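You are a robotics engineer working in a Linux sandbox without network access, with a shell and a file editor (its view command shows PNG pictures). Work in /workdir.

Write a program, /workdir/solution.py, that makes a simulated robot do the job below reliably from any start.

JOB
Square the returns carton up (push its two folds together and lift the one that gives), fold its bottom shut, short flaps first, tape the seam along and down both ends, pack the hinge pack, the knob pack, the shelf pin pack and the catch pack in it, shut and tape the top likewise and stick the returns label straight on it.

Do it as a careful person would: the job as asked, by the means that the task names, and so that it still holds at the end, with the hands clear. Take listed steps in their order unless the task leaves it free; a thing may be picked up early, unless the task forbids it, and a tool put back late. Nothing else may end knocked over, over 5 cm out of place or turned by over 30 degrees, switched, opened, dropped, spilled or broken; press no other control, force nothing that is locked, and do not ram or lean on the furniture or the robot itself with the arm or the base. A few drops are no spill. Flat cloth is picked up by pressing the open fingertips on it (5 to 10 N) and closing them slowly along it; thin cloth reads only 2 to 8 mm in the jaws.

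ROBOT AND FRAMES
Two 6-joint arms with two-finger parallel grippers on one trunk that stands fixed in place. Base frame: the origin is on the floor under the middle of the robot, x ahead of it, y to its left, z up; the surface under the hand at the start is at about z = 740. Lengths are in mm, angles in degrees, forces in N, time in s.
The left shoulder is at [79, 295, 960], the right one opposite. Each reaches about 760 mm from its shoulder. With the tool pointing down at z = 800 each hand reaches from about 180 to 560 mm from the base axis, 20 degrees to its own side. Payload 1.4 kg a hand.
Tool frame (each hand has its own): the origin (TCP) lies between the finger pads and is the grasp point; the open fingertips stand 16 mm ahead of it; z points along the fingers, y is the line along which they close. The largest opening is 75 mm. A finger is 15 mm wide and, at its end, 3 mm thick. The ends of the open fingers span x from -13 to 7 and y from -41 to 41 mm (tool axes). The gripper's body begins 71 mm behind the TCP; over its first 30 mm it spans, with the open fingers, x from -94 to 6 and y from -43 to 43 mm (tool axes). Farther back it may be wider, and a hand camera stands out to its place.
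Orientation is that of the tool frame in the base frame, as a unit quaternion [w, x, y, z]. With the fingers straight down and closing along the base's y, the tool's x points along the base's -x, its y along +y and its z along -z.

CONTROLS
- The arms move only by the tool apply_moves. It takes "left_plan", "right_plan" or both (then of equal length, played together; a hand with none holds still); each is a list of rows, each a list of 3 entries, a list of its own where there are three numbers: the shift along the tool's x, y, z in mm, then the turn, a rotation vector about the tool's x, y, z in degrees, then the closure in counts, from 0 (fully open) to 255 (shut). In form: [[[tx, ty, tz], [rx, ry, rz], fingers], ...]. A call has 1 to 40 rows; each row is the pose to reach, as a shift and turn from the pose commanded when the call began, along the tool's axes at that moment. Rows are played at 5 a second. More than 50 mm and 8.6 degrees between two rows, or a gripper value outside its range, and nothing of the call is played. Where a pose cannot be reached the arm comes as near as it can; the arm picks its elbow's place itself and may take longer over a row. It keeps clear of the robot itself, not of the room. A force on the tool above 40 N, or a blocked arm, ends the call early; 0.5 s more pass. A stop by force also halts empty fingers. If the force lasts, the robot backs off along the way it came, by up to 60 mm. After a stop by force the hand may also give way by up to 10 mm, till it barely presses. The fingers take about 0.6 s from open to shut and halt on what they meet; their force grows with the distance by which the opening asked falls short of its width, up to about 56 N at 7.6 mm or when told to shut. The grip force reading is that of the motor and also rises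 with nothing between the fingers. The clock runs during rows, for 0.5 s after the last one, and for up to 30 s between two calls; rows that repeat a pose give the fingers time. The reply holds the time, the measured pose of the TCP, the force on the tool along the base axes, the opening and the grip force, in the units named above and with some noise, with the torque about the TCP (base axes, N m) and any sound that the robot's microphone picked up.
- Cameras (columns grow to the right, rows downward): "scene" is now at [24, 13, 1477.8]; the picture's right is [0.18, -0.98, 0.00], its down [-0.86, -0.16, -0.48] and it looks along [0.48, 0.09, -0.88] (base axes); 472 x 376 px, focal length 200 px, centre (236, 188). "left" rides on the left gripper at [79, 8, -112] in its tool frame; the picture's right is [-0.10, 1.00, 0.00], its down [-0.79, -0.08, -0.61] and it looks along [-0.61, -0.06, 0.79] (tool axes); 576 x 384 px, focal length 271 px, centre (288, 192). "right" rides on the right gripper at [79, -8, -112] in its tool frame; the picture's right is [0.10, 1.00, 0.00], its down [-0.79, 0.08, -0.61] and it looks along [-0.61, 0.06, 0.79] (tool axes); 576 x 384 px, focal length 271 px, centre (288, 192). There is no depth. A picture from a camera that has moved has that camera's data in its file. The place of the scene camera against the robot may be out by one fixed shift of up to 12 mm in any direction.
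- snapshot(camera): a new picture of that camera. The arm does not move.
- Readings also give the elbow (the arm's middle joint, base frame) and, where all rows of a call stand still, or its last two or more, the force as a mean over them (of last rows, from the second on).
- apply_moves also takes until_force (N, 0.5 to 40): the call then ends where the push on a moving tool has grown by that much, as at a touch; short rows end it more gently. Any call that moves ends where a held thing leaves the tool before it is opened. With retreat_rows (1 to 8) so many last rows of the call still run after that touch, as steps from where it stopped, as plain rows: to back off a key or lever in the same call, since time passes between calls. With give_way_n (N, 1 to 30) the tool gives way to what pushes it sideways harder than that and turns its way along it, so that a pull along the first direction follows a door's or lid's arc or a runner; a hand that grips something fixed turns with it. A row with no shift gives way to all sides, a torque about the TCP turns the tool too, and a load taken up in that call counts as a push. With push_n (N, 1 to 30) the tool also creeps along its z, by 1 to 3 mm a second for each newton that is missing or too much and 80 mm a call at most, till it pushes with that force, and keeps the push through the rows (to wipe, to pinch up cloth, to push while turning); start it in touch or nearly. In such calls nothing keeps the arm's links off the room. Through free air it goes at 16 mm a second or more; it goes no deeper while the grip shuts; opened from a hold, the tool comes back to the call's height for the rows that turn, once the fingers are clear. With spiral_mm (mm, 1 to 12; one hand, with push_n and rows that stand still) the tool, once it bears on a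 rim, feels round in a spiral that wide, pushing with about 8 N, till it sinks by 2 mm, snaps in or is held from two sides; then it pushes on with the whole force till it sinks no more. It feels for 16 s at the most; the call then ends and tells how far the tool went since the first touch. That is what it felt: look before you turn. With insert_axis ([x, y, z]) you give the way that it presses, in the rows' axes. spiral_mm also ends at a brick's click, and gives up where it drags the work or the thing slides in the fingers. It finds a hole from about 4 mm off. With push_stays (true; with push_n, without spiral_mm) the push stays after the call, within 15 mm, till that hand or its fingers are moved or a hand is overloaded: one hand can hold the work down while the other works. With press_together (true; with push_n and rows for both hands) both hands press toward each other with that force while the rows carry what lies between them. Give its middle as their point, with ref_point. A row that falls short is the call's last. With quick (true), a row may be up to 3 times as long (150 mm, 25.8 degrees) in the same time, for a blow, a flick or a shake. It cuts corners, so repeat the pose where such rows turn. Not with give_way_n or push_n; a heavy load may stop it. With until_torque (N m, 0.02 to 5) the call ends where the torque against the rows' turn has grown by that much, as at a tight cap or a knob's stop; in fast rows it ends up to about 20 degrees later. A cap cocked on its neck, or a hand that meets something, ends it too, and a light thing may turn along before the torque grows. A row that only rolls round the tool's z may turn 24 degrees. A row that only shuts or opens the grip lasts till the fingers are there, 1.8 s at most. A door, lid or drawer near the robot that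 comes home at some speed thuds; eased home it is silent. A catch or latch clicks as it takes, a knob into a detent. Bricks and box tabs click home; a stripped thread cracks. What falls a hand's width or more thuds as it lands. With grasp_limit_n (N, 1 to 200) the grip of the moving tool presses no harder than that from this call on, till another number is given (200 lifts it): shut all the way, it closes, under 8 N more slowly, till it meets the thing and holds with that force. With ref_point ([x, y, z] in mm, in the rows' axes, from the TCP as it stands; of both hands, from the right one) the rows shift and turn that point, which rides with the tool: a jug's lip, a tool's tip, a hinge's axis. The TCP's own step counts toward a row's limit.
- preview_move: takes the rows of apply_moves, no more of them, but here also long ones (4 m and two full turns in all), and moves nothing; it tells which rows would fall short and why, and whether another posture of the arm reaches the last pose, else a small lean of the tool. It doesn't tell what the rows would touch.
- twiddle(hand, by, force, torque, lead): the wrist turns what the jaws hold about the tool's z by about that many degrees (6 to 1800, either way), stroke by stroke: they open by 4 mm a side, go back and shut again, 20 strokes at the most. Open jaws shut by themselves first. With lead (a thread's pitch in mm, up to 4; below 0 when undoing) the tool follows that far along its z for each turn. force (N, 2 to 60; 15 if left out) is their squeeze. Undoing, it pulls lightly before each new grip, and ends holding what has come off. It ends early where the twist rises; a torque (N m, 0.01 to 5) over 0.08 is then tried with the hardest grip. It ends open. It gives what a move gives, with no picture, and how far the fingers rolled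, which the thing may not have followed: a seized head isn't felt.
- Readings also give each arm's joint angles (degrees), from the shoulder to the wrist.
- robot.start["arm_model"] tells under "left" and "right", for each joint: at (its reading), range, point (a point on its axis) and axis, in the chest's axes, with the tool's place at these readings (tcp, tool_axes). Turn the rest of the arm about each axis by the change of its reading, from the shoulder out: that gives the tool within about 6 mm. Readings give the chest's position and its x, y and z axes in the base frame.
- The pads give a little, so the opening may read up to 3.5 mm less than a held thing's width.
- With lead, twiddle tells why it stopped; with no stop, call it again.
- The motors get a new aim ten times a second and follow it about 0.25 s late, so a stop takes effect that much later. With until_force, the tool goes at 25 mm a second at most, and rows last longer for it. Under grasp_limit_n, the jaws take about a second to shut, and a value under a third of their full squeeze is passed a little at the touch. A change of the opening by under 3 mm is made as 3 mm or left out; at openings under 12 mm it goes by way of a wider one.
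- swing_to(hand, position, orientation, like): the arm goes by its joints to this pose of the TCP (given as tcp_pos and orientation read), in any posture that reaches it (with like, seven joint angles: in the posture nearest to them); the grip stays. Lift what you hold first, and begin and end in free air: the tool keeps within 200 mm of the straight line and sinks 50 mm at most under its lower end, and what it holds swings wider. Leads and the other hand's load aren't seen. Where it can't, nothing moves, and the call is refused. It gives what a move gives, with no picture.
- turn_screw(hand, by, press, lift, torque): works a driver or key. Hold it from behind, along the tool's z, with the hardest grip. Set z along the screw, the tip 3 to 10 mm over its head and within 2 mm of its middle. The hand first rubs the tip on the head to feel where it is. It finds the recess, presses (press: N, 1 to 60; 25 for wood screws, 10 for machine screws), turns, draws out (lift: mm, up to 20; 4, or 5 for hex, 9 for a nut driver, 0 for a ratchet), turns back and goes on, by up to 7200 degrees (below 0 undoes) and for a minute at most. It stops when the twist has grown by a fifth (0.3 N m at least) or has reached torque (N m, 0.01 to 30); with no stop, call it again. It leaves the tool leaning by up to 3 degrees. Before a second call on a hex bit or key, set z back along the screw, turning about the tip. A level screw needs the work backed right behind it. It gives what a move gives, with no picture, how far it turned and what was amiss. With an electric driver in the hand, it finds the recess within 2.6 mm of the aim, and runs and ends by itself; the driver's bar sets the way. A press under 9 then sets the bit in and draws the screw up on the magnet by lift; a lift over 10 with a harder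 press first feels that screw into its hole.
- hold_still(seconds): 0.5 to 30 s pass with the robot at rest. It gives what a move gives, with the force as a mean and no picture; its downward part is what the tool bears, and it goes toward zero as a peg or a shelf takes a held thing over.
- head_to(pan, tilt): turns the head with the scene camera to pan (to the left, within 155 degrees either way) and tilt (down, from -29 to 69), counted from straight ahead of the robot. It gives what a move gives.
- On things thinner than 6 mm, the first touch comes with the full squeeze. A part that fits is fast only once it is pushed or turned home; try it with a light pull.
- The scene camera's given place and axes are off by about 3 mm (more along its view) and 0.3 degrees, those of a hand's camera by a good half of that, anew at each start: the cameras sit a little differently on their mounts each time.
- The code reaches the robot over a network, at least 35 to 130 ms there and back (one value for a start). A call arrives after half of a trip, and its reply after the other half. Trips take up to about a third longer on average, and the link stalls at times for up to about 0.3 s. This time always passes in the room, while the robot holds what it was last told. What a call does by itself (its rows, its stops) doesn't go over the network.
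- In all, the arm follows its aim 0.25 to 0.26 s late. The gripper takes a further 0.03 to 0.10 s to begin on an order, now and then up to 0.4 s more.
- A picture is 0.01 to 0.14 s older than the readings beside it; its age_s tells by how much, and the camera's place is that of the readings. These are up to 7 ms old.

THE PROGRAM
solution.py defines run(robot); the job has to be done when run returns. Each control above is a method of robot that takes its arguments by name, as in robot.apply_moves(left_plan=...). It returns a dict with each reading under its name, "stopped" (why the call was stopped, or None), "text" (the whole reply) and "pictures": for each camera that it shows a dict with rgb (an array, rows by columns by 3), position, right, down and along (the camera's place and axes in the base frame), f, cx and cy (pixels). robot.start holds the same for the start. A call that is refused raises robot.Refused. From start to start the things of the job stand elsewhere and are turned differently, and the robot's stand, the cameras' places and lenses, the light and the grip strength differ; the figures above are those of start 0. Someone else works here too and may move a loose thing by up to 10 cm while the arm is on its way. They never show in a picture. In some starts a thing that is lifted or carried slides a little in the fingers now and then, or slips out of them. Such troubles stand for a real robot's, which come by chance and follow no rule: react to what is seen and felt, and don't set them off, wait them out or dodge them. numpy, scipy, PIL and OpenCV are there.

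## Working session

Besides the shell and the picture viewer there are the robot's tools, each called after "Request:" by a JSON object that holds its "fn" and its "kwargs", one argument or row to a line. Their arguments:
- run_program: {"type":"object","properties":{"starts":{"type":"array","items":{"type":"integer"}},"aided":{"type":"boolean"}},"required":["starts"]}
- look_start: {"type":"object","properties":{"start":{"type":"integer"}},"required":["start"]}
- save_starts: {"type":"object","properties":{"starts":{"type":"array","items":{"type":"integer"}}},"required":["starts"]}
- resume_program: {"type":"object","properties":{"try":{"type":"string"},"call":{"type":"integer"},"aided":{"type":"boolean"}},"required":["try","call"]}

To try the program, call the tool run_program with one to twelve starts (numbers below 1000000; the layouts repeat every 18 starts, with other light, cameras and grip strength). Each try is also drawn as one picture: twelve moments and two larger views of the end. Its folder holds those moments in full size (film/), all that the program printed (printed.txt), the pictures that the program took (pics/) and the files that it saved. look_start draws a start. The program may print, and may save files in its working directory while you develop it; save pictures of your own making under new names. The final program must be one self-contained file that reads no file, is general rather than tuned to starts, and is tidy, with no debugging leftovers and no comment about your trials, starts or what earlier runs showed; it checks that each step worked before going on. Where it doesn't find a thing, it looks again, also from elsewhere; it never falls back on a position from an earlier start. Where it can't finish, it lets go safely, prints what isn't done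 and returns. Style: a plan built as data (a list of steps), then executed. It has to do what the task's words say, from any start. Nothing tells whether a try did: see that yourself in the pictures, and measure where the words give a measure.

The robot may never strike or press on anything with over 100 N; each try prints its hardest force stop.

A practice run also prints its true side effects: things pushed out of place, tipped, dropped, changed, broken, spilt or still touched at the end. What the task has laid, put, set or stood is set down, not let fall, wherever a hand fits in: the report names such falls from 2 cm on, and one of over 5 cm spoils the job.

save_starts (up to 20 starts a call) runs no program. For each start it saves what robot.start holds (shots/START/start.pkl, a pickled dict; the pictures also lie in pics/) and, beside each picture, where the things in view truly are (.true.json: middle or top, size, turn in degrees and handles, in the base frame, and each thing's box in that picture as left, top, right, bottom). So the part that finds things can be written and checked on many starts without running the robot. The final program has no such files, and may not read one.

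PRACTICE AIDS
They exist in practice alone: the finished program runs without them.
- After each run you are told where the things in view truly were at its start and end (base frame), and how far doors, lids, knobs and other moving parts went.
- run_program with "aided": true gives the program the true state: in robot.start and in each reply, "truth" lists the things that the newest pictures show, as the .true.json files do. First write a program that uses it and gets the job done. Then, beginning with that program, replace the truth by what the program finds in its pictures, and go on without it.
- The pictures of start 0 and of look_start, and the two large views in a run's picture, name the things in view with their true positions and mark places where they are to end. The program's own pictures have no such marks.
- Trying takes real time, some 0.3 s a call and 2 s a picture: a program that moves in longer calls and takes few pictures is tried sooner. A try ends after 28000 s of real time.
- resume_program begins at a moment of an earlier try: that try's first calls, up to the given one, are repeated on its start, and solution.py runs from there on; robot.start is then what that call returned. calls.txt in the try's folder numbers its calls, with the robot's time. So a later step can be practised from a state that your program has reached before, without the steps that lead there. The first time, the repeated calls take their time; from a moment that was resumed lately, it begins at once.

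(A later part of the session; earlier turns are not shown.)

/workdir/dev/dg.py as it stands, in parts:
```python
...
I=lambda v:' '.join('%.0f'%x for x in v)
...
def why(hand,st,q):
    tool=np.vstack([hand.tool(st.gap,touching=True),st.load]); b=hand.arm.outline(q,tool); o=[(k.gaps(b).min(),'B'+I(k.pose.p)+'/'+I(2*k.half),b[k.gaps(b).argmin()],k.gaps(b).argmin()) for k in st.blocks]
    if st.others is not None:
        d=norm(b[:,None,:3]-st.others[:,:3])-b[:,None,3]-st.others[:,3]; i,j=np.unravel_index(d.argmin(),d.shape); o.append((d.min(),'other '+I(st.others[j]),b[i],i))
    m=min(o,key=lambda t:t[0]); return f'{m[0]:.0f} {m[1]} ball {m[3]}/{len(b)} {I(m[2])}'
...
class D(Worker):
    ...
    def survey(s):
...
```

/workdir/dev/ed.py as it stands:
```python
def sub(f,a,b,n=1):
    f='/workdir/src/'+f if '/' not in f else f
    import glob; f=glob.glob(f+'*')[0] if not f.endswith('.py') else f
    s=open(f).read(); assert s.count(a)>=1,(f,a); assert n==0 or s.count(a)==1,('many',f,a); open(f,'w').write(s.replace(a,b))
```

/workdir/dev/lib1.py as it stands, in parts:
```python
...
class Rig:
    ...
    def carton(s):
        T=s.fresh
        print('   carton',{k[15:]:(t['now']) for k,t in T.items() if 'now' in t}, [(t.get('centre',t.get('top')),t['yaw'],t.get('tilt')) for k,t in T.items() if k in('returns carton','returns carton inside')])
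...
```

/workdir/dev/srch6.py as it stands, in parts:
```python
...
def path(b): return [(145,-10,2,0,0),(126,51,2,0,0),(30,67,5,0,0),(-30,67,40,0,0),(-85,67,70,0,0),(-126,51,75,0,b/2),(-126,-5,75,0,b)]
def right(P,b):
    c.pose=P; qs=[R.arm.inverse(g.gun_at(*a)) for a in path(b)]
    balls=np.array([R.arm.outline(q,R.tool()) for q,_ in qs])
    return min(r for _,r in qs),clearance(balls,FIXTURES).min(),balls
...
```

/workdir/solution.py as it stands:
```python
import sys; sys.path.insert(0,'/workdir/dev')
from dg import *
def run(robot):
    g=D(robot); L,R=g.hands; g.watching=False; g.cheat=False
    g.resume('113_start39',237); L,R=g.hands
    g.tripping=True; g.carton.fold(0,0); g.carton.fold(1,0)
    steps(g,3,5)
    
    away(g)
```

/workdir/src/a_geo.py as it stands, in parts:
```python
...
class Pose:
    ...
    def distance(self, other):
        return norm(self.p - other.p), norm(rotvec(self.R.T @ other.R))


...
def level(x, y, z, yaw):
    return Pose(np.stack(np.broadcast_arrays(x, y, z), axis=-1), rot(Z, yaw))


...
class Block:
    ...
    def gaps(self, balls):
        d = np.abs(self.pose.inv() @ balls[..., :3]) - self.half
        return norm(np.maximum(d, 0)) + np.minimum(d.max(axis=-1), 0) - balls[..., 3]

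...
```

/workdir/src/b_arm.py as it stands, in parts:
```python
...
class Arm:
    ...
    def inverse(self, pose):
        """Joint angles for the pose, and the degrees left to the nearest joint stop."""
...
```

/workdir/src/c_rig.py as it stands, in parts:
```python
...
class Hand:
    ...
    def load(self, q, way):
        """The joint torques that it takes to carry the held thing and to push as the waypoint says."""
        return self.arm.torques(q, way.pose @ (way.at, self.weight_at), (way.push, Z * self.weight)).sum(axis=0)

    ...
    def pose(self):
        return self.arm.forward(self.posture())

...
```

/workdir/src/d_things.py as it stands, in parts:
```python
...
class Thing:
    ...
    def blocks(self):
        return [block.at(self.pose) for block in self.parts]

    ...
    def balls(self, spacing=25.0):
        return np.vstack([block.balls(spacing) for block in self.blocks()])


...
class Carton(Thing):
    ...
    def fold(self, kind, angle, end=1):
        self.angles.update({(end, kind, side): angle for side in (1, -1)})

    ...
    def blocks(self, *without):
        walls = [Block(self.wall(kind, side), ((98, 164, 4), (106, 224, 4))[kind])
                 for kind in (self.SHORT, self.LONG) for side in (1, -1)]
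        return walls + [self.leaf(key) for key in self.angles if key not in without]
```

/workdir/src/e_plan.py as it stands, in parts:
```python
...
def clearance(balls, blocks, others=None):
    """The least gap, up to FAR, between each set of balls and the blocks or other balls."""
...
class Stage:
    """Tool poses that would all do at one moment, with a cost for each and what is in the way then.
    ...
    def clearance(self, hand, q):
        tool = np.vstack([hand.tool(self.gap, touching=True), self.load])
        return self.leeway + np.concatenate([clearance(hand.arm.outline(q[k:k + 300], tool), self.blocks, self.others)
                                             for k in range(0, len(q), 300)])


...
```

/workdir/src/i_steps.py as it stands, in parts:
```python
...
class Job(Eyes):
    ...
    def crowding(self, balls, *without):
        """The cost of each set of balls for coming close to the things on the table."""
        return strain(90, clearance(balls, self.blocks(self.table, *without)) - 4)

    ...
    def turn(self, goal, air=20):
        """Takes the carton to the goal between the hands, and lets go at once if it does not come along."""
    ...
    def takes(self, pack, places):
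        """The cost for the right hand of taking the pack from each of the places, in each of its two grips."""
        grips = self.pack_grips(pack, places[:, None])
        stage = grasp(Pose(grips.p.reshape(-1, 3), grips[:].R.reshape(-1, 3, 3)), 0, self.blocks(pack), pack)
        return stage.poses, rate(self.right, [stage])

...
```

```bash
cd /workdir; python3 - <<'EOF'
import sys; sys.path.insert(0,'/workdir/dev')
from ed import sub
sub('i_','''        if max(self.crowding(carton.at(frame).balls(), carton) for frame in frames[3:]) >= 1e3:
''','''        gaps = [clearance(carton.at(frame).balls(), self.blocks(self.table, carton)) for frame in frames]
        if min(gaps[3:]) < min(6, gaps[0] - 4):
''')
sub('i_','''            if max(now.distance(goal)) > 1:
                self.turn(goal @ now.inv() @ self.carton.pose, air=0)
''','''            if max(now.distance(goal)) > 1:
                with contextlib.suppress(NoRoom):
                    self.turn(goal @ now.inv() @ self.carton.pose, air=0)
''')
EOF
PRE='g.tripping=False; g.attempt=1; print(g.squaring_place(bother=25)[0].p); g.realign(); g.square(); g.stand_up()' ./mk 121_start39 253 4 4; sed -i 's/g.tripping=False/g.things=g.things/' solution.py; LOUD=0 WHY=turn ./dr 3
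```

```text
#### layout 3
[ 380. -260.  740.]
  plan l turn the carton: cost 9 room 17 17 16 21 20 19 18 17 17 16 16 clear 16 16 16 15 15 15 15 15 15 15 15

       16 B369 -84 821/98 164 4 ball 79/191 361 -69 794 -14 tool 377 -66 821 -1 -10 -1

       16 B369 -84 821/98 164 4 ball 79/191 361 -69 794 -14 tool 377 -66 822 -1 -10 -1

       16 B372 -85 821/98 164 4 ball 79/191 363 -70 794 -14 tool 379 -67 822 -1 -10 -1

       15 B375 -86 821/98 164 4 ball 74/191 368 -78 797 -16 tool 381 -67 823 -0 -10 -2

       15 B378 -87 821/98 164 4 ball 74/191 371 -79 797 -16 tool 383 -68 823 -0 -10 -2

       15 B381 -88 821/98 164 4 ball 74/191 374 -80 797 -16 tool 386 -68 823 0 -10 -2

       15 B383 -89 821/98 164 4 ball 74/191 376 -81 797 -16 tool 388 -69 823 0 -10 -2

       15 B386 -90 821/98 164 4 ball 74/191 379 -83 797 -16 tool 390 -70 823 1 -10 -2

       15 B389 -91 821/98 164 4 ball 74/191 381 -84 797 -16 tool 393 -71 823 1 -10 -2

       15 B392 -92 821/98 164 4 ball 74/191 384 -86 797 -16 tool 395 -73 823 1 -10 -2

       15 B392 -92 821/98 164 4 ball 74/191 384 -86 797 -16 tool 395 -73 822 1 -10 -2
  plan r turn the carton: cost 6 room 27 27 27 27 27 28 28 29 26 23 23 clear 14 14 14 14 14 14 14 14 14 14 14

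       14 B309 -300 819/98 164 4 ball 75/191 317 -304 827 -16 tool 306 -318 826 4 8 -3

       14 B309 -300 820/98 164 4 ball 75/191 317 -304 827 -16 tool 306 -318 827 4 8 -3

       14 B318 -302 820/98 164 4 ball 75/191 325 -306 827 -16 tool 315 -320 827 4 9 -3

       14 B326 -304 820/98 164 4 ball 75/191 334 -308 827 -16 tool 324 -323 827 4 9 -3

       14 B334 -306 820/98 164 4 ball 75/191 342 -310 827 -16 tool 333 -325 827 3 9 -3

       14 B343 -308 820/98 164 4 ball 75/191 351 -312 827 -16 tool 342 -327 827 3 9 -3

       14 B351 -310 820/98 164 4 ball 75/191 359 -313 827 -16 tool 350 -329 827 3 9 -3

       14 B359 -312 820/98 164 4 ball 75/191 368 -315 827 -16 tool 359 -331 827 3 9 -3

       14 B368 -314 820/98 164 4 ball 75/191 376 -317 827 -16 tool 368 -332 827 3 9 -3

       14 B376 -315 820/98 164 4 ball 75/191 384 -318 827 -16 tool 377 -334 827 2 9 -3

       14 B376 -315 819/98 164 4 ball 75/191 384 -318 827 -16 tool 377 -334 826 2 9 -3
  grip l stand the carton up: cost 53 room 16 18 30 36 55 38 38 35 32 15 clear 6 6 24 13 8 8 8 7 6 40
= aside END 290 98 done
```

```bash
cd /workdir; PRE='g.tripping=True; g.carton.fold(0,0); g.carton.fold(1,0)' ./mk 113_start39 237 3 5
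```

```text
(no output)
```

Request:
{"fn": "resume_program", "kwargs": {
  "try": "113_start39",
  "call": 237,
  "aided": true
}}

```text
start 39: the program ran to its end; ended at 868 s after 182 calls; force stops 0; side effects: none; picture: runs/122_start39/film.png
truly, at the start (base frame, mm): returns carton middle [341.0, -226.0, 742.0], turned -96.0 degrees; hinge pack middle [286.0, -1.0, 760.0], turned -114.0 degrees; returns carton inside top [294.0, -221.0, 823.0], turned -96.0 degrees; knob pack middle [285.0, 108.0, 759.0], turned -19.0 degrees; shelf pin pack middle [421.0, -38.0, 755.0], turned 47.0 degrees; catch pack middle [370.0, 232.0, 757.0], turned 30.0 degrees; returns label middle [526.0, 141.0, 815.0], turned -126.0 degrees; returns carton left wall middle [344.0, -196.0, 748.0], turned to 2.0 degrees (shut 90.0, open 0.0); returns carton left bottom flap middle [255.0, -187.0, 748.0], turned to 0.0 degrees (shut 90.0, open 0.0); returns carton front bottom flap middle [248.0, -217.0, 742.0], turned to 0.0 degrees (shut 90.0, open 0.0); returns carton left top flap middle [434.0, -205.0, 748.0], turned to 0.0 degrees (shut 90.0, open 0.0); returns carton front top flap middle [434.0, -236.0, 742.0], turned to 0.0 degrees (shut 90.0, open 0.0); returns carton back wall middle [325.0, -385.0, 751.0], turned to 178.0 degrees (shut 90.0, open 0.0); returns carton back bottom flap middle [232.0, -376.0, 751.0], turned to 0.0 degrees (shut 90.0, open 0.0); returns carton back top flap middle [418.0, -395.0, 751.0], turned to 0.0 degrees (shut 90.0, open 0.0); label feeder middle [547.0, 126.0, 777.0], turned -126.0 degrees
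truly, at the end (base frame, mm): returns carton middle [325.0, -186.0, 874.0], turned -89.0 degrees; returns carton front bottom flap middle [354.0, -185.0, 955.0], turned to 46.1 degrees (shut 90.0, open 0.0); returns carton right bottom flap middle [409.0, -256.0, 925.0], turned to 87.5 degrees (shut 90.0, open 0.0); returns carton back bottom flap middle [459.0, -185.0, 955.0], turned to 45.9 degrees (shut 90.0, open 0.0); returns carton left bottom flap middle [405.0, -114.0, 925.0], turned to 87.5 degrees (shut 90.0, open 0.0)
truly, parts that move: returns carton left wall turns from 90 (shut) to 0 (open) degrees: 2 at the start, 2 to 135 on the way, 89.1 at the end; returns carton left bottom flap turns from 90 (shut) to 0 (open) degrees: 0 at the start, -1.9 to 148.4 on the way, 87.5 at the end; returns carton front bottom flap turns from 90 (shut) to 0 (open) degrees: 0 at the start, -7.3 to 90.3 on the way, 46.1 at the end; returns carton left top flap turns from 90 (shut) to 0 (open) degrees: 0 at the start, 0 to 0.1 on the way, 0.1 at the end; returns carton front top flap turns from 90 (shut) to 0 (open) degrees: 0 at the start, -2.1 to 1.6 on the way, 0 at the end; returns carton back wall turns from 90 (shut) to 0 (open) degrees: 178 at the start, 45 to 178 on the way, 90.9 at the end; returns carton back bottom flap turns from 90 (shut) to 0 (open) degrees: 0 at the start, -20.7 to 90.3 on the way, 45.9 at the end; returns carton back top flap turns from 90 (shut) to 0 (open) degrees: 0 at the start, 0 to 3.8 on the way, 1.5 at the end
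```

```bash
cd /workdir; ./lg 1 150 | head -70
```

```text
/workdir/runs/122_start39
STEP 3 stand it bottom up 237
stand it bottom up: trip
   look 244 s 0.69 carton 337 -218 815 y-105 [-1 0 0 0 0] ERR -5 -29 -6|-1 0 0 [-18 0 0 0 0] moved 4 0
   ## floor leans -2:0.57 -2:0.57 17:0.66 17:0.65 22:0.54 37:0.32 65:0.28 F 1 -1 0 | 0 0 -1
   look 253 lrs 0.66 carton 340 -192 821 y-106 [17 0 0 0 0] ERR -1 -3 -0|-1 0 -0 [0 0 0 0 0] moved 27 0
== recovered at call 253, clock 575, real 31, cpu 3
   look 259 slr 0.68 carton 342 -194 821 y-105 [16 0 0 0 0] ERR 1 -4 0|-1 0 0 [-1 -0 -1 0 -1] moved 3 1
   ## follows 0.75 [12. 17. -3. -0.  5.  8.] F -0 4 0 | -2 -3 -1
   ## follows 0.73 [13. 18.  1. -0.  5.  7.] F 1 3 0 | 0 -2 1
   ## follows 0.74 [14. 19.  1. -0.  6.  7.] F 2 2 0 | -2 -1 1
   ## follows 0.75 [15. 22. -3. -1.  8.  7.] F 2 0 -3 | -1 -1 1
   ## follows 0.75 [15. 20. -3. -0.  7.  7.] F 2 1 -3 | -1 -1 1
   ## follows 0.74 [15. 24. -1. -0.  7.  7.] F 0 2 2 | -0 -1 0
   ## follows 0.72 [15. 24. -2. -0.  7.  7.] F -1 4 1 | -2 -1 1
   ## follows 0.73 [14. 26. -3. -1.  8.  7.] F -1 1 1 | -1 -1 -0
   ## follows 0.72 [15. 25. -4. -1.  8.  8.] F -1 3 2 | -1 -1 1
   ## follows 0.72 [15. 25. -4. -1.  8.  8.] F 0 3 1 | -1 0 0
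   look 285 slr 0.65 carton 389 -210 820 y-90 [18 0 0 0 0] ERR 1 -2 0|-1 0 0 [-0 -0 -1 0 -1] moved 6 3
== realign at call 285, clock 613, real 106, cpu 19
   look 290 slr 0.68 carton 389 -210 819 y-90 [19 0 0 0 0] ERR 0 -2 -1|-1 0 1 [1 -0 -1 0 -1] moved 1 1
   ## floor -11.1 -0.5 2.7 sole [21.2 -6.  -3.3] F -2 1 12 | -0 0 2
   look 300 slr 0.68 carton 395 -181 823 y-91 [-0 0 0 0 0] ERR 1 -2 -0|-1 0 0 [0 -0 -1 1 0] moved 10 2
== square at call 300, clock 664, real 172, cpu 24
  grip l stand the carton up: cost 52 room 19 21 31 40 59 38 38 35 32 16 clear 9 6 24 13 8 8 8 7 6 40
   look 305 sl 0.75 carton 394 -187 824 y-92 [-4 0 0 0 0] ERR 1 -9 1|-1 0 -1 [-4 -0 -1 1 -1] moved 6 1
   look 316 sl 0.72 carton 398 -168 873 y-84 [7 1 1 -6 0] ERR 4 -3 -1|0 0 1 [-2 1 0 3 -0] moved 13 6
== stand_up at call 316, clock 699, real 230, cpu 27
STEP 4 fold the bottom shut 316
    anchor left 8 -3 -7 -> 2 -2 1 False
   look 322 slr 0.67 carton 395 -167 873 y-83 [9 1 1 -8 1] ERR 1 -2 -1|0 0 2 [-0 1 -0 2 0] moved 3 1
   look 331 slr 0.67 carton 401 -178 872 y-88 [7 2 -1 -9 1] ERR 3 -2 -2|0 0 2 [-1 1 -1 1 0] moved 3 2
== shift 134 at call 331, clock 724, real 273, cpu 34
   look 336 slr 0.69 carton 400 -178 874 y-88 [7 1 -1 -9 0] ERR 1 -2 -0|0 0 2 [-1 0 -0 1 -0] moved 2 0
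   look 344 slr 0.70 carton 402 -181 873 y-89 [4 27 26 -9 -2] ERR 0 -1 -1|0 0 1 [-0 -1 0 0 -0] moved 4 0
== tip_short at call 347, clock 749, real 308, cpu 37
  plan l fold the flaps: cost 43 room 45 44 43 45 48 51 42 clear 32 16 16 16 16 16 6
   look 353 slr 0.70 carton 401 -181 873 y-89 [4 27 26 -8 -0] ERR -0 -1 -1|0 0 1 [-0 -1 -1 2 1] moved 1 0
   look 363 slr 0.73 carton 402 -183 874 y-89 [2 77 78 -9 -1] ERR 1 -2 -0|0 0 1 [-0 -1 -0 0 -0] moved 2 1
== fold_short 142 at call 366, clock 778, real 350, cpu 42
   look 370 sr 0.67 carton 401 -183 872 y-90 [3 78 77 -9 -0] ERR 0 -2 -2|0 0 1 [0 0 -1 0 1] moved 2 0
   look 383 sl 0.72 carton 410 -185 874 y-89 [2 86 83 37 -2] ERR 3 -2 0|0 0 1 [-0 -3 0 1 -1] moved 9 1
== fold_long 1 at call 385, clock 816, real 412, cpu 45
   look 388 sl 0.74 carton 408 -186 873 y-88 [3 88 83 36 -1] ERR -0 -2 -1|0 0 2 [1 -1 0 0 0] moved 2 0
   look 397 sl 0.73 carton 405 -187 875 y-89 [1 88 88 28 35] ERR 1 -3 1|0 0 2 [-0 1 0 1 0] moved 4 0
== fold_long -1 at call 399, clock 836, real 445, cpu 47
   look 404 slr 0.73 carton 405 -186 872 y-90 [2 86 84 27 35] ERR 0 -2 -2|0 0 1 [-0 -1 -3 -0 0] moved 3 1
   look 412 slr 0.79 carton 406 -185 872 y-89 [1 86 84 45 46] ERR 1 -1 -2|0 0 1 [-0 -2 -3 -0 -1] moved 2 1
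== crease_long at call 415, clock 856, real 478, cpu 51
STEP 15 take the hands away 415
== aside at call 417, clock 865, real 485, cpu 51
END 417 865 done
```

```bash
cd /workdir; W=True ./mk 113_start43 65 2 3
```

```text
(no output)
```

Request:
{"fn": "resume_program", "kwargs": {
  "try": "113_start43",
  "call": 65,
  "aided": true
}}

```text
start 43: the program ran to its end; ended at 210 s after 46 calls; force stops 0; side effects: none; picture: runs/123_start43/film.png
truly, at the start (base frame, mm): returns carton middle [357.0, -193.0, 742.0], turned -95.0 degrees; hinge pack middle [256.0, 36.0, 760.0], turned 85.0 degrees; returns carton inside top [310.0, -189.0, 823.0], turned -95.0 degrees; knob pack middle [262.0, 186.0, 759.0], turned -84.0 degrees; shelf pin pack middle [434.0, 249.0, 755.0], turned 84.0 degrees; catch pack middle [383.0, 123.0, 757.0], turned -157.0 degrees; returns label middle [527.0, 82.0, 815.0], turned -116.0 degrees; returns carton left bottom flap middle [269.0, -155.0, 748.0], turned to 0.0 degrees (shut 90.0, open 0.0); returns carton front bottom flap middle [263.0, -185.0, 742.0], turned to 0.0 degrees (shut 90.0, open 0.0); returns carton left wall middle [359.0, -163.0, 748.0], turned to 2.0 degrees (shut 90.0, open 0.0); returns carton back bottom flap middle [250.0, -344.0, 751.0], turned to 0.0 degrees (shut 90.0, open 0.0); returns carton left top flap middle [449.0, -170.0, 748.0], turned to 0.0 degrees (shut 90.0, open 0.0); label feeder middle [551.0, 70.0, 777.0], turned -116.0 degrees; returns carton front top flap middle [450.0, -200.0, 742.0], turned to 0.0 degrees (shut 90.0, open 0.0); returns carton back wall middle [344.0, -352.0, 751.0], turned to 178.0 degrees (shut 90.0, open 0.0); returns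 carton back top flap middle [437.0, -360.0, 751.0], turned to 0.0 degrees (shut 90.0, open 0.0)
truly, at the end (base frame, mm): shelf pin pack middle [434.0, 249.0, 755.0], turned 84.0 degrees; catch pack middle [383.0, 123.0, 757.0], turned -157.0 degrees; returns label middle [527.0, 82.0, 815.0], turned -116.0 degrees; returns carton back bottom flap middle [320.0, -155.0, 905.0], turned to 0.0 degrees (shut 90.0, open 0.0); returns carton back wall middle [413.0, -160.0, 905.0], turned to 93.6 degrees (shut 90.0, open 0.0)
truly, parts that move: returns carton left bottom flap turns from 90 (shut) to 0 (open) degrees: 0 at the start, 0 to 1.3 on the way, 1.3 at the end; returns carton front bottom flap turns from 90 (shut) to 0 (open) degrees: 0 at the start, 0 to 3.8 on the way, 1.3 at the end; returns carton left wall turns from 90 (shut) to 0 (open) degrees: 2 at the start, 2 to 135 on the way, 86.4 at the end; returns carton back bottom flap turns from 90 (shut) to 0 (open) degrees: 0 at the start, 0 to 0 on the way, 0 at the end; returns carton left top flap turns from 90 (shut) to 0 (open) degrees: 0 at the start, 0 to 1.3 on the way, 1.3 at the end; returns carton front top flap turns from 90 (shut) to 0 (open) degrees: 0 at the start, 0 to 0 on the way, 0 at the end; returns carton back wall turns from 90 (shut) to 0 (open) degrees: 178 at the start, 45 to 178 on the way, 93.6 at the end; returns carton back top flap turns from 90 (shut) to 0 (open) degrees: 0 at the start, -3.2 to 0 on the way, -1.3 at the end
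```

```bash
cd /workdir; ./lg 1 150 | head -40
```

```text
/workdir/runs/123_start43
STEP 2 square the carton up 65
   look 68 slr 0.66 carton 418 -221 746 y-89 [88 0 0 0 0] ERR 1 -2 1|-1 -0 -0 [0 0 0 0 0] moved 1 0
== slide at call 68, clock 142, real 5, cpu 4
   look 73 slr 0.71 carton 418 -218 746 y-89 [88 0 0 0 0] ERR 2 1 0|-1 -0 -0 [0 0 0 0 0] moved 3 0
   ## 76 floor -12.3 -2.1 0.4 sole [23.7  0.9 -1.6] carton 417 -219 746 y-89 [88 -0 0 0 0] z -100 -2 0 F -3 2 11 | 4 -6 18
   ## 79 floor slack [-6.6 -3.7 -1. ] carton 419 -201 747 y-90 [88 -0 0 0 0] z -100 -0 0 F -2 2 8 | 2 -9 3
   ## 81 2 carton 419 -200 747 y-88 [88 -0 0 0 0] z -100 -3 0 F -2 12 9 | -3 -6 2
   ## 83 6 carton 419 -200 749 y-88 [86 -0 0 0 0] z -100 -3 0 F -3 14 9 | 2 -12 -2
   ## 85 6 carton 419 -200 750 y-88 [86 -0 0 0 0] z -100 -3 0 F -2 17 8 | -0 -14 -1
   ## 87 7 carton 420 -200 751 y-88 [85 -0 0 0 0] z -100 -3 0 F -2 23 10 | -0 -21 0
   ## 89 14 carton 420 -199 758 y-88 [80 -0 0 0 0] z -100 -3 0 F 1 14 6 | 1 -16 -1
   ## 91 25 carton 421 -194 774 y-88 [68 -0 0 0 0] z -100 -3 0 F -2 13 7 | 1 -15 1
   ## 93 40 carton 420 -181 797 y-88 [49 -0 0 0 0] z -100 -3 0 F -1 8 5 | 3 -9 4
   ## 95 55 carton 419 -166 812 y-88 [33 -0 0 0 0] z -100 -3 0 F -1 6 5 | 3 -6 4
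   ## 97 70 carton 418 -147 821 y-89 [18 -0 0 0 0] z -100 -2 0 F -0 5 5 | 4 -4 1
   ## 99 86 carton 418 -126 826 y-89 [2 -0 0 0 0] z -100 -2 0 F -1 3 6 | 4 -2 2
   ## 103 136 carton 413 -90 803 y-93 [-45 -1 0 0 4] z -100 5 -7 F 0 -1 -1 | 0 -7 20
   look 107 slr 0.73 carton 411 -153 824 y-92 [4 0 0 0 0] ERR -2 -2 1|-1 0 1 [0 1 -1 0 0] moved 15 3
== square at call 107, clock 201, real 112, cpu 7
STEP 15 take the hands away 107
== aside at call 109, clock 207, real 118, cpu 7
END 109 207 done
```

```bash
cd /workdir; ./build; python3 -m pyflakes solution.py 2>/dev/null | head
```

```text
2419 lines
```

Request:
{"fn": "run_program", "kwargs": {
  "starts": [57,64]
}}

```text
start 57: the program ran to its end; ended at 1566 s after 860 calls; force stops 0; side effects: none; picture: runs/124_start57/film.png
truly, at the start (base frame, mm): returns carton middle [341.0, -226.0, 742.0], turned -96.0 degrees; hinge pack middle [286.0, -1.0, 760.0], turned -114.0 degrees; returns carton inside top [294.0, -221.0, 823.0], turned -96.0 degrees; knob pack middle [285.0, 108.0, 759.0], turned -19.0 degrees; shelf pin pack middle [421.0, -38.0, 755.0], turned 47.0 degrees; catch pack middle [370.0, 232.0, 757.0], turned 30.0 degrees; returns label middle [526.0, 141.0, 815.0], turned -126.0 degrees; returns carton left wall middle [344.0, -196.0, 748.0], turned to 2.0 degrees (shut 90.0, open 0.0); returns carton left bottom flap middle [255.0, -187.0, 748.0], turned to 0.0 degrees (shut 90.0, open 0.0); returns carton left top flap middle [434.0, -205.0, 748.0], turned to 0.0 degrees (shut 90.0, open 0.0); returns carton front bottom flap middle [248.0, -217.0, 742.0], turned to 0.0 degrees (shut 90.0, open 0.0); returns carton front top flap middle [434.0, -236.0, 742.0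], turned to 0.0 degrees (shut 90.0, open 0.0); returns carton back wall middle [325.0, -385.0, 751.0], turned to 178.0 degrees (shut 90.0, open 0.0); returns carton back bottom flap middle [232.0, -376.0, 751.0], turned to 0.0 degrees (shut 90.0, open 0.0); returns carton back top flap middle [418.0, -395.0, 751.0], turned to 0.0 degrees (shut 90.0, open 0.0); label feeder middle [547.0, 126.0, 777.0], turned -126.0 degrees
truly, at the end (base frame, mm): returns carton middle [479.0, -174.0, 795.0], turned -89.0 degrees; returns label middle [353.0, -176.0, 850.0], turned 180.0 degrees
truly, parts that move: returns carton left wall turns from 90 (shut) to 0 (open) degrees: 2 at the start, 2 to 135 on the way, 89.9 at the end; returns carton left bottom flap turns from 90 (shut) to 0 (open) degrees: 0 at the start, -2.1 to 134.1 on the way, 89.7 at the end; returns carton left top flap turns from 90 (shut) to 0 (open) degrees: 0 at the start, -1.3 to 135.7 on the way, 89.9 at the end; returns carton front bottom flap turns from 90 (shut) to 0 (open) degrees: 0 at the start, -13.6 to 90.3 on the way, 90 at the end; returns carton front top flap turns from 90 (shut) to 0 (open) degrees: 0 at the start, -17.5 to 90.3 on the way, 90.2 at the end; returns carton back wall turns from 90 (shut) to 0 (open) degrees: 178 at the start, 45 to 178 on the way, 90.1 at the end; returns carton back bottom flap turns from 90 (shut) to 0 (open) degrees: 0 at the start, -20.8 to 90.3 on the way, 90 at the end; returns carton back top flap turns from 90 (shut) to 0 (open) degrees: 0 at the start, -1.8 to 90.3 on the way, 90.2 at the end
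fold the bottom shut: the carton has moved
tape the top: the tape gun is stuck
The job is done.

start 64: the program ran to its end; ended at 1094 s after 598 calls; force stops 4, the hardest at 49 N; side effects: none; picture: runs/124_start64/film.png
truly, at the start (base frame, mm): returns carton middle [330.0, -20.0, 742.0], turned -90.0 degrees; hinge pack middle [223.0, 143.0, 760.0], turned -3.0 degrees; returns carton inside top [283.0, -20.0, 823.0], turned -90.0 degrees; knob pack middle [196.0, 262.0, 759.0], turned 83.0 degrees; shelf pin pack middle [373.0, 201.0, 755.0], turned -99.0 degrees; catch pack middle [342.0, 317.0, 757.0], turned 166.0 degrees; returns label middle [460.0, 220.0, 815.0], turned -90.0 degrees; returns carton left bottom flap middle [240.0, 10.0, 748.0], turned to 0.0 degrees (shut 90.0, open 0.0); returns carton front bottom flap middle [236.0, -20.0, 742.0], turned to 0.0 degrees (shut 90.0, open 0.0); returns carton left wall middle [330.0, 10.0, 748.0], turned to 2.0 degrees (shut 90.0, open 0.0); returns carton back bottom flap middle [236.0, -180.0, 751.0], turned to 0.0 degrees (shut 90.0, open 0.0); label feeder middle [486.0, 220.0, 777.0], turned -90.0 degrees; returns carton back wall middle [330.0, -180.0, 751.0], turned to 178.0 degrees (shut 90.0, open 0.0); returns carton left top flap middle [420.0, 10.0, 748.0], turned to 0.0 degrees (shut 90.0, open 0.0); returns carton front top flap middle [424.0, -20.0, 742.0], turned to 0.0 degrees (shut 90.0, open 0.0); returns carton back top flap middle [424.0, -180.0, 751.0], turned to 0.0 degrees (shut 90.0, open 0.0)
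truly, at the end (base frame, mm): returns carton middle [470.0, -211.0, 795.0], turned -80.0 degrees; hinge pack middle [438.0, -269.0, 767.0], turned -77.0 degrees; knob pack middle [427.0, -184.0, 766.0], turned -82.0 degrees; shelf pin pack middle [374.0, 206.0, 755.0], turned -99.0 degrees; catch pack middle [342.0, 317.0, 757.0], turned 166.0 degrees; returns label middle [460.0, 220.0, 815.0], turned -90.0 degrees; returns carton back top flap middle [310.0, -241.0, 889.0], turned to 1.1 degrees (shut 90.0, open 0.0); returns carton right top flap middle [409.0, -337.0, 885.0], turned to -0.0 degrees (shut 90.0, open 0.0)
truly, parts that move: returns carton left bottom flap turns from 90 (shut) to 0 (open) degrees: 0 at the start, -1.3 to 142.6 on the way, 89.9 at the end; returns carton front bottom flap turns from 90 (shut) to 0 (open) degrees: 0 at the start, -5.8 to 90.3 on the way, 90.2 at the end; returns carton left wall turns from 90 (shut) to 0 (open) degrees: 2 at the start, 2 to 135 on the way, 88.8 at the end; returns carton back bottom flap turns from 90 (shut) to 0 (open) degrees: 0 at the start, -17.4 to 90.3 on the way, 90.2 at the end; returns carton back wall turns from 90 (shut) to 0 (open) degrees: 178 at the start, 45 to 178 on the way, 91.2 at the end; returns carton left top flap turns from 90 (shut) to 0 (open) degrees: 0 at the start, -1.2 to 0 on the way, -1 at the end; returns carton front top flap turns from 90 (shut) to 0 (open) degrees: 0 at the start, -13.3 to 2 on the way, -4.8 at the end; returns carton back top flap turns from 90 (shut) to 0 (open) degrees: 0 at the start, -0.2 to 4.1 on the way, 1.1 at the end
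tape the bottom: a move was cut short: right hand out of reach, approached as far as the arm can: row 1 (row 1: the arm would meet the other arm; short by 9.0 mm and 2.0 degrees)
pack the hinge pack: a move was cut short: stopped in row 7 (right hand): the held thing left the tool; the commanded pose is now the measured one
pack the shelf pin pack: a move was cut short: stopped in row 8 (right hand): the force on the tool passed its limit at 44 N (the readings are from after the stop); the commanded pose is now the measured one
pack the shelf pin pack: the left hand has missed the shelf pin pack
pack the shelf pin pack: a move was cut short: stopped in row 9 (right hand): the force on the tool passed its limit at 45 N (the readings are from after the stop); the commanded pose is now the measured one
pack the shelf pin pack: a move was cut short: stopped in row 8 (right hand): the force on the tool passed its limit at 46 N (the readings are from after the stop); the commanded pose is now the measured one
pack the shelf pin pack: a move was cut short: stopped in row 8 (right hand): the force on the tool passed its limit at 49 N (the readings are from after the stop); the commanded pose is now the measured one
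pack the shelf pin pack: the right hand has missed the shelf pin pack
Not done: pack the shelf pin pack; pack the catch pack; fold the top shut; tape the top; stick the label on; put the tape gun back
```

```bash
cd /workdir; ls runs/124_start57 runs/124_start64 | head -30; cp solution.py bak/solution_124.py
```

```text
runs/124_start57:
calls.txt
film
film.png
pics
printed.txt
solution.py

runs/124_start64:
calls.txt
film
film.png
pics
printed.txt
solution.py
```

View /workdir/runs/124_start57/film.png

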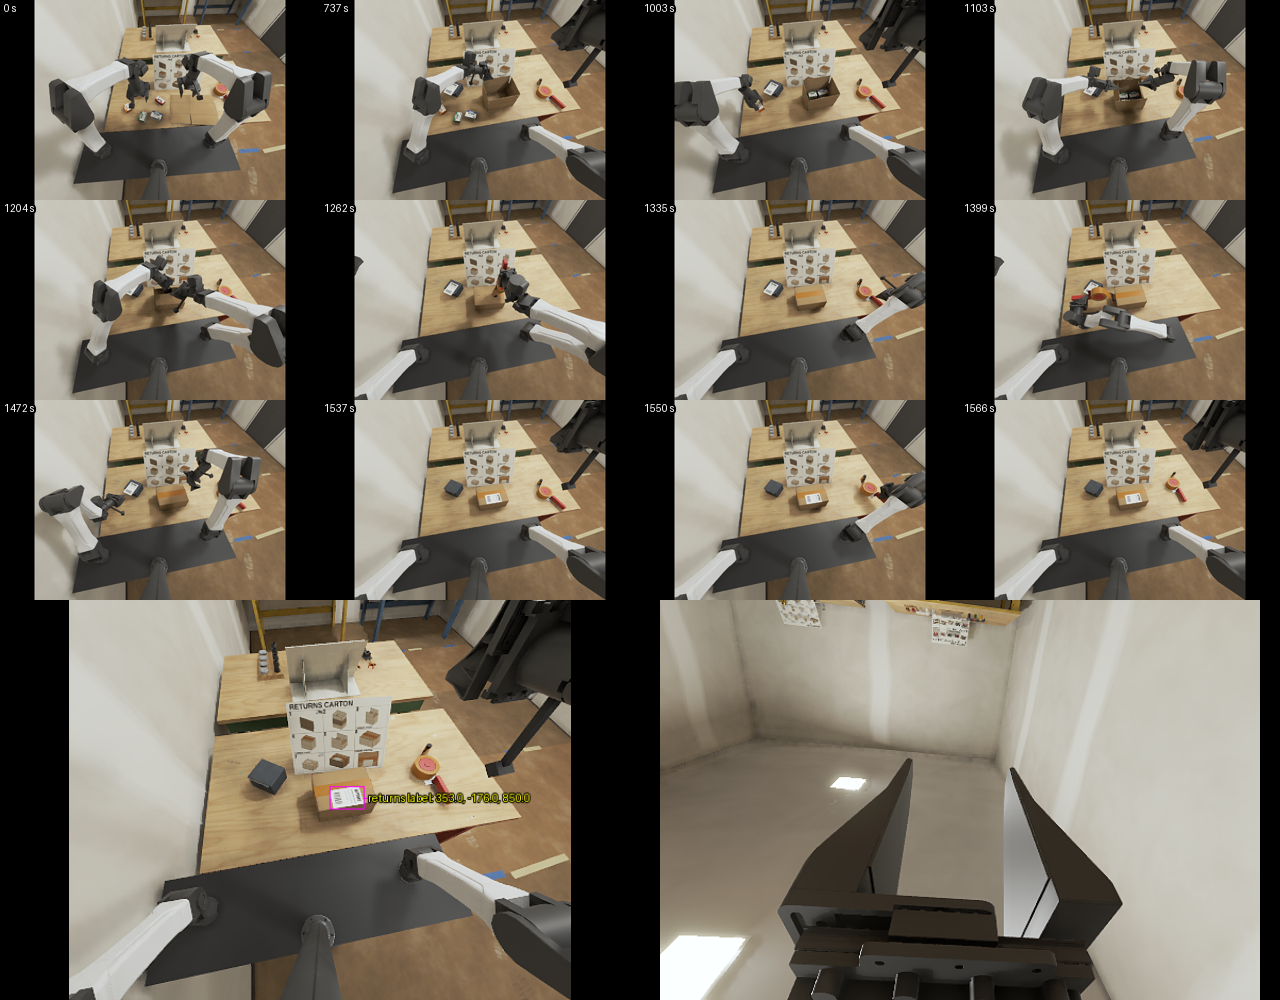

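View /workdir/runs/124_start64/film.png

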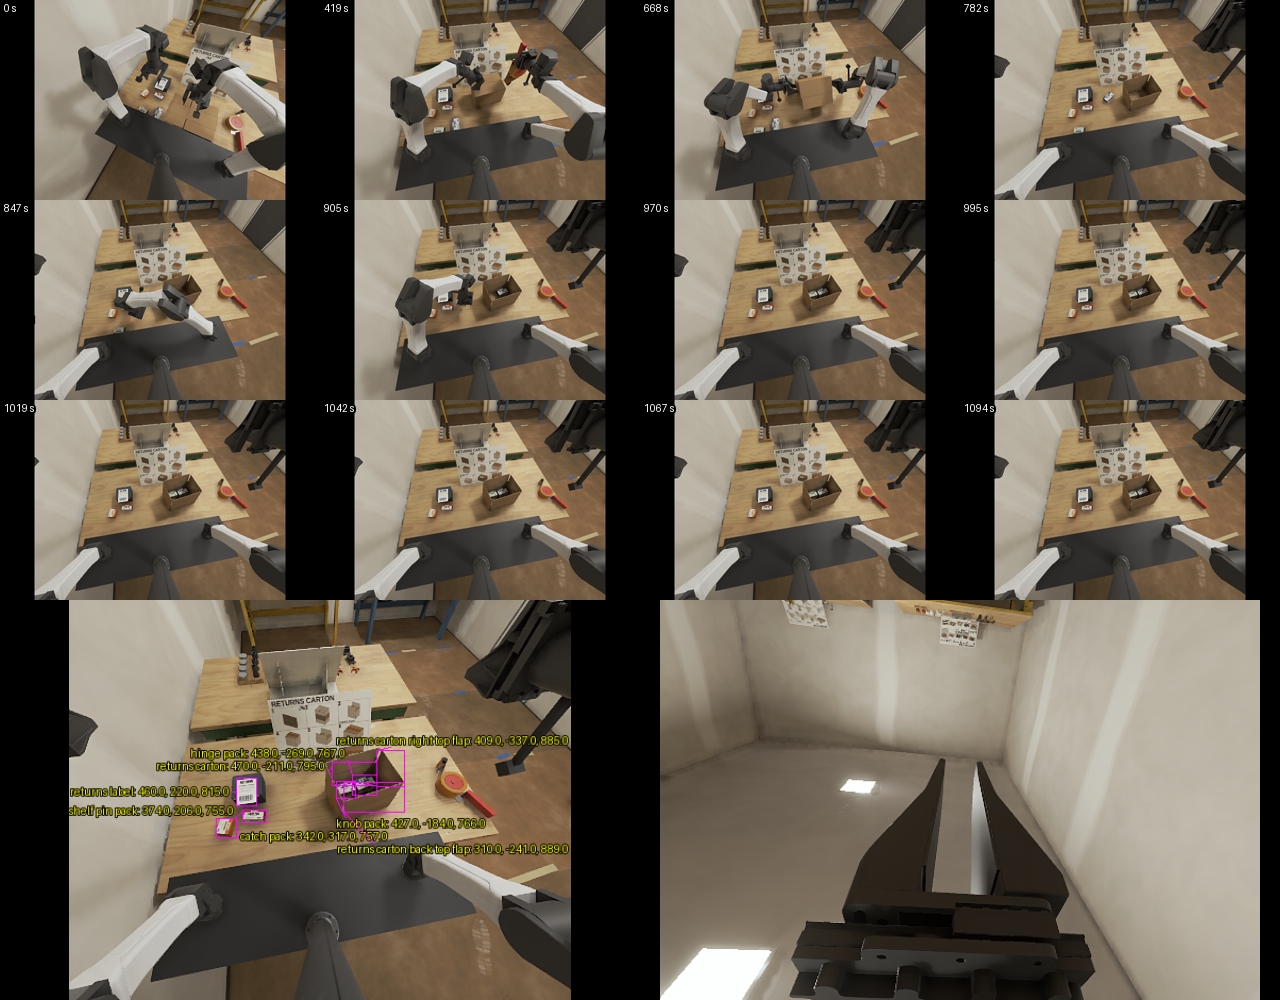

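```bash
cd /workdir; ls runs/124_start64/pics | grep png | tail -45 | tr '\n' ' '; cat dev/mos.py; tail -120 runs/124_start64/calls.txt | awk '{printf "%s:%s ", $1, substr($4,1,1)}'; cat runs/124_start64/printed.txt | head -3
```

```text
504_scene.png 505_left.png 509_scene.png 510_left.png 513_scene.png 514_left.png 519_scene.png 520_left.png 523_scene.png 524_right.png 528_scene.png 529_right.png 531_scene.png 532_right.png 533_scene.png 534_right.png 539_scene.png 540_right.png 542_scene.png 543_right.png 552_scene.png 553_scene.png 554_scene.png 556_scene.png 557_left.png 566_scene.png 567_scene.png 568_scene.png 570_scene.png 571_right.png 580_scene.png 581_scene.png 582_scene.png 584_scene.png 585_right.png 594_scene.png 595_scene.png 596_scene.png 598_scene.png 599_right.png 609_scene.png 610_scene.png 611_scene.png 613_scene.png 614_right.png # mos.py out files... : mosaic, 2 columns
import sys,cv2,numpy as np
ims=[cv2.resize(cv2.imread(f),(576,384)) for f in sys.argv[1:]]
ims+=[0*ims[0]]*(len(ims)%2)
cv2.imwrite('/tmp/a.png',np.vstack([np.hstack(ims[k:k+2]) for k in range(0,len(ims),2)]))
479:a 480:s 481:s 482:a 483:a 484:a 485:s 486:s 487:a 488:a 489:s 490:s 491:a 492:a 493:a 494:a 495:s 496:s 497:a 498:a 499:s 500:s 501:a 502:a 503:a 504:s 505:s 506:a 507:s 508:s 509:s 510:s 511:a 512:a 513:a 514:a 515:s 516:s 517:a 518:s 519:s 520:a 521:a 522:a 523:a 524:a 525:a 526:a 527:s 528:s 529:s 530:s 531:a 532:s 533:s 534:a 535:a 536:a 537:a 538:a 539:a 540:a 541:a 542:s 543:s 544:s 545:a 546:s 547:s 548:a 549:a 550:a 551:a 552:a 553:a 554:a 555:s 556:s 557:s 558:s 559:a 560:s 561:s 562:a 563:a 564:a 565:a 566:a 567:a 568:a 569:s 570:s 571:s 572:s 573:a 574:s 575:s 576:a 577:a 578:a 579:a 580:a 581:a 582:a 583:a 584:s 585:s 586:s 587:s 588:a 589:s 590:s 591:a 592:a 593:a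 594:a 595:a 596:a 597:a 598:a tape the bottom: a move was cut short: right hand out of reach, approached as far as the arm can: row 1 (row 1: the arm would meet the other arm; short by 9.0 mm and 2.0 degrees)
pack the hinge pack: a move was cut short: stopped in row 7 (right hand): the held thing left the tool; the commanded pose is now the measured one
pack the shelf pin pack: a move was cut short: stopped in row 8 (right hand): the force on the tool passed its limit at 44 N (the readings are from after the stop); the commanded pose is now the measured one
```

```bash
cd /workdir/runs/124_start64/pics; python3 /workdir/dev/mos.py 543_right.png 557_left.png 571_right.png 614_right.png
```

```text
(no output)
```

View /tmp/a.png

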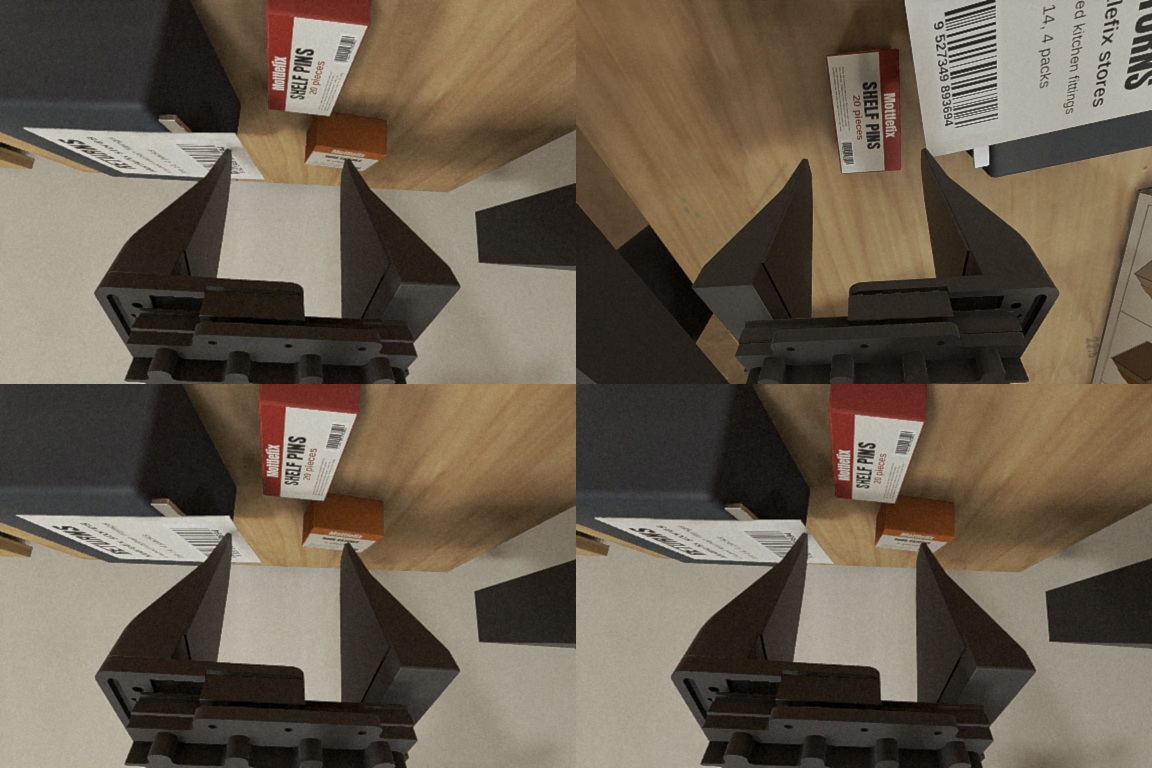

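```bash
cd /workdir; cat > /tmp/t1.py <<'EOF'
import os,sys; os.environ['DRY']='1'; sys.path[:0]=['/workdir/dev','/workdir']
from dg import *
import dg; dg.LOUD=25
import importlib.machinery as M; dr=M.SourceFileLoader('dr','/workdir/dr').load_module()
g=D(dr.Dry(10)); g.survey(); c=g.carton; c.lean=0; c.pose=level(385,-230,795,-88); c.fold(0,90,-1); c.fold(1,90,-1); g.gun.pose=level(350,-660,769,20)
for n in ('hinge pack','knob pack'): g.things.remove(g.packs[n])
p=g.packs['shelf pin pack']; print(I(p.pose.p),p.pose.yaw,I(g.feeder.pose.p),g.feeder.pose.yaw)
poses,cost=g.takes(p,p.pose[None]); print(cost); P=poses[cost.argmin()]; print(P.p,P.R)
for up in (0,12,24,42,60):
    st=Stage((P+Z*up)[None],0,g.feeder.blocks(),61); print(up,why(g.right,st,g.right.arm.inverse(P+Z*up)[0]))
print([ (I(b.pose.p),I(b.half)) for b in g.feeder.blocks()])
print(g.robot.truth['label feeder'])
EOF
python3 /tmp/t1.py; python3 - <<'EOF'
import json
for n in ('543_right','557_left','571_right'): print(json.load(open(f'/workdir/runs/124_start64/pics/{n}.json')))
EOF
```

```text
373 201 755 -99.0 486 220 777 -90.0
[17456.   1353.3]
[368.9 175.3 767. ] [[ 0.2  1.   0. ]
 [ 1.  -0.2  0.2]
 [ 0.2  0.  -1. ]]
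0 8 B490 220 776/119 107 73 ball 61/191 429 165 816 0
12 11 B460 220 815/76 114 0 ball 40/191 399 172 815 -1
24 13 B460 220 815/76 114 0 ball 32/191 400 174 820 -3
42 16 B460 220 815/76 114 0 ball 18/191 400 177 821 -8
60 18 B460 220 815/76 114 0 ball 3/191 404 180 813 -16
[('490 220 776', '60 54 36'), ('460 220 815', '38 57 0')]
{'name': 'label feeder', 'centre': [486.0, 220.0, 777.0], 'size': [120.0, 118.0, 75.0], 'yaw': -90.0, 'tilt': 0, 'foot_top_z': [740.0, 815.0]}
{'position': [367.7, 69.2, 870.4], 'right': [-0.992, 0.0796, -0.0977], 'down': [-0.074, 0.2595, 0.9629], 'along': [0.1021, 0.9625, -0.2514], 'f': 270.6, 'cx': 288.0, 'cy': 192.0, 'age_s': 0.036}
{'position': [393.4, 240.1, 957.8], 'right': [0.9703, -0.2287, -0.079], 'down': [-0.1731, -0.8842, 0.4338], 'along': [-0.169, -0.4073, -0.8975], 'f': 270.6, 'cx': 288.0, 'cy': 192.0, 'age_s': 0.043}
{'position': [366.3, 69.9, 870.4], 'right': [-0.993, 0.0855, -0.0809], 'down': [-0.0565, 0.2562, 0.965], 'along': [0.1032, 0.9629, -0.2496], 'f': 270.6, 'cx': 288.0, 'cy': 192.0, 'age_s': 0.031}
```

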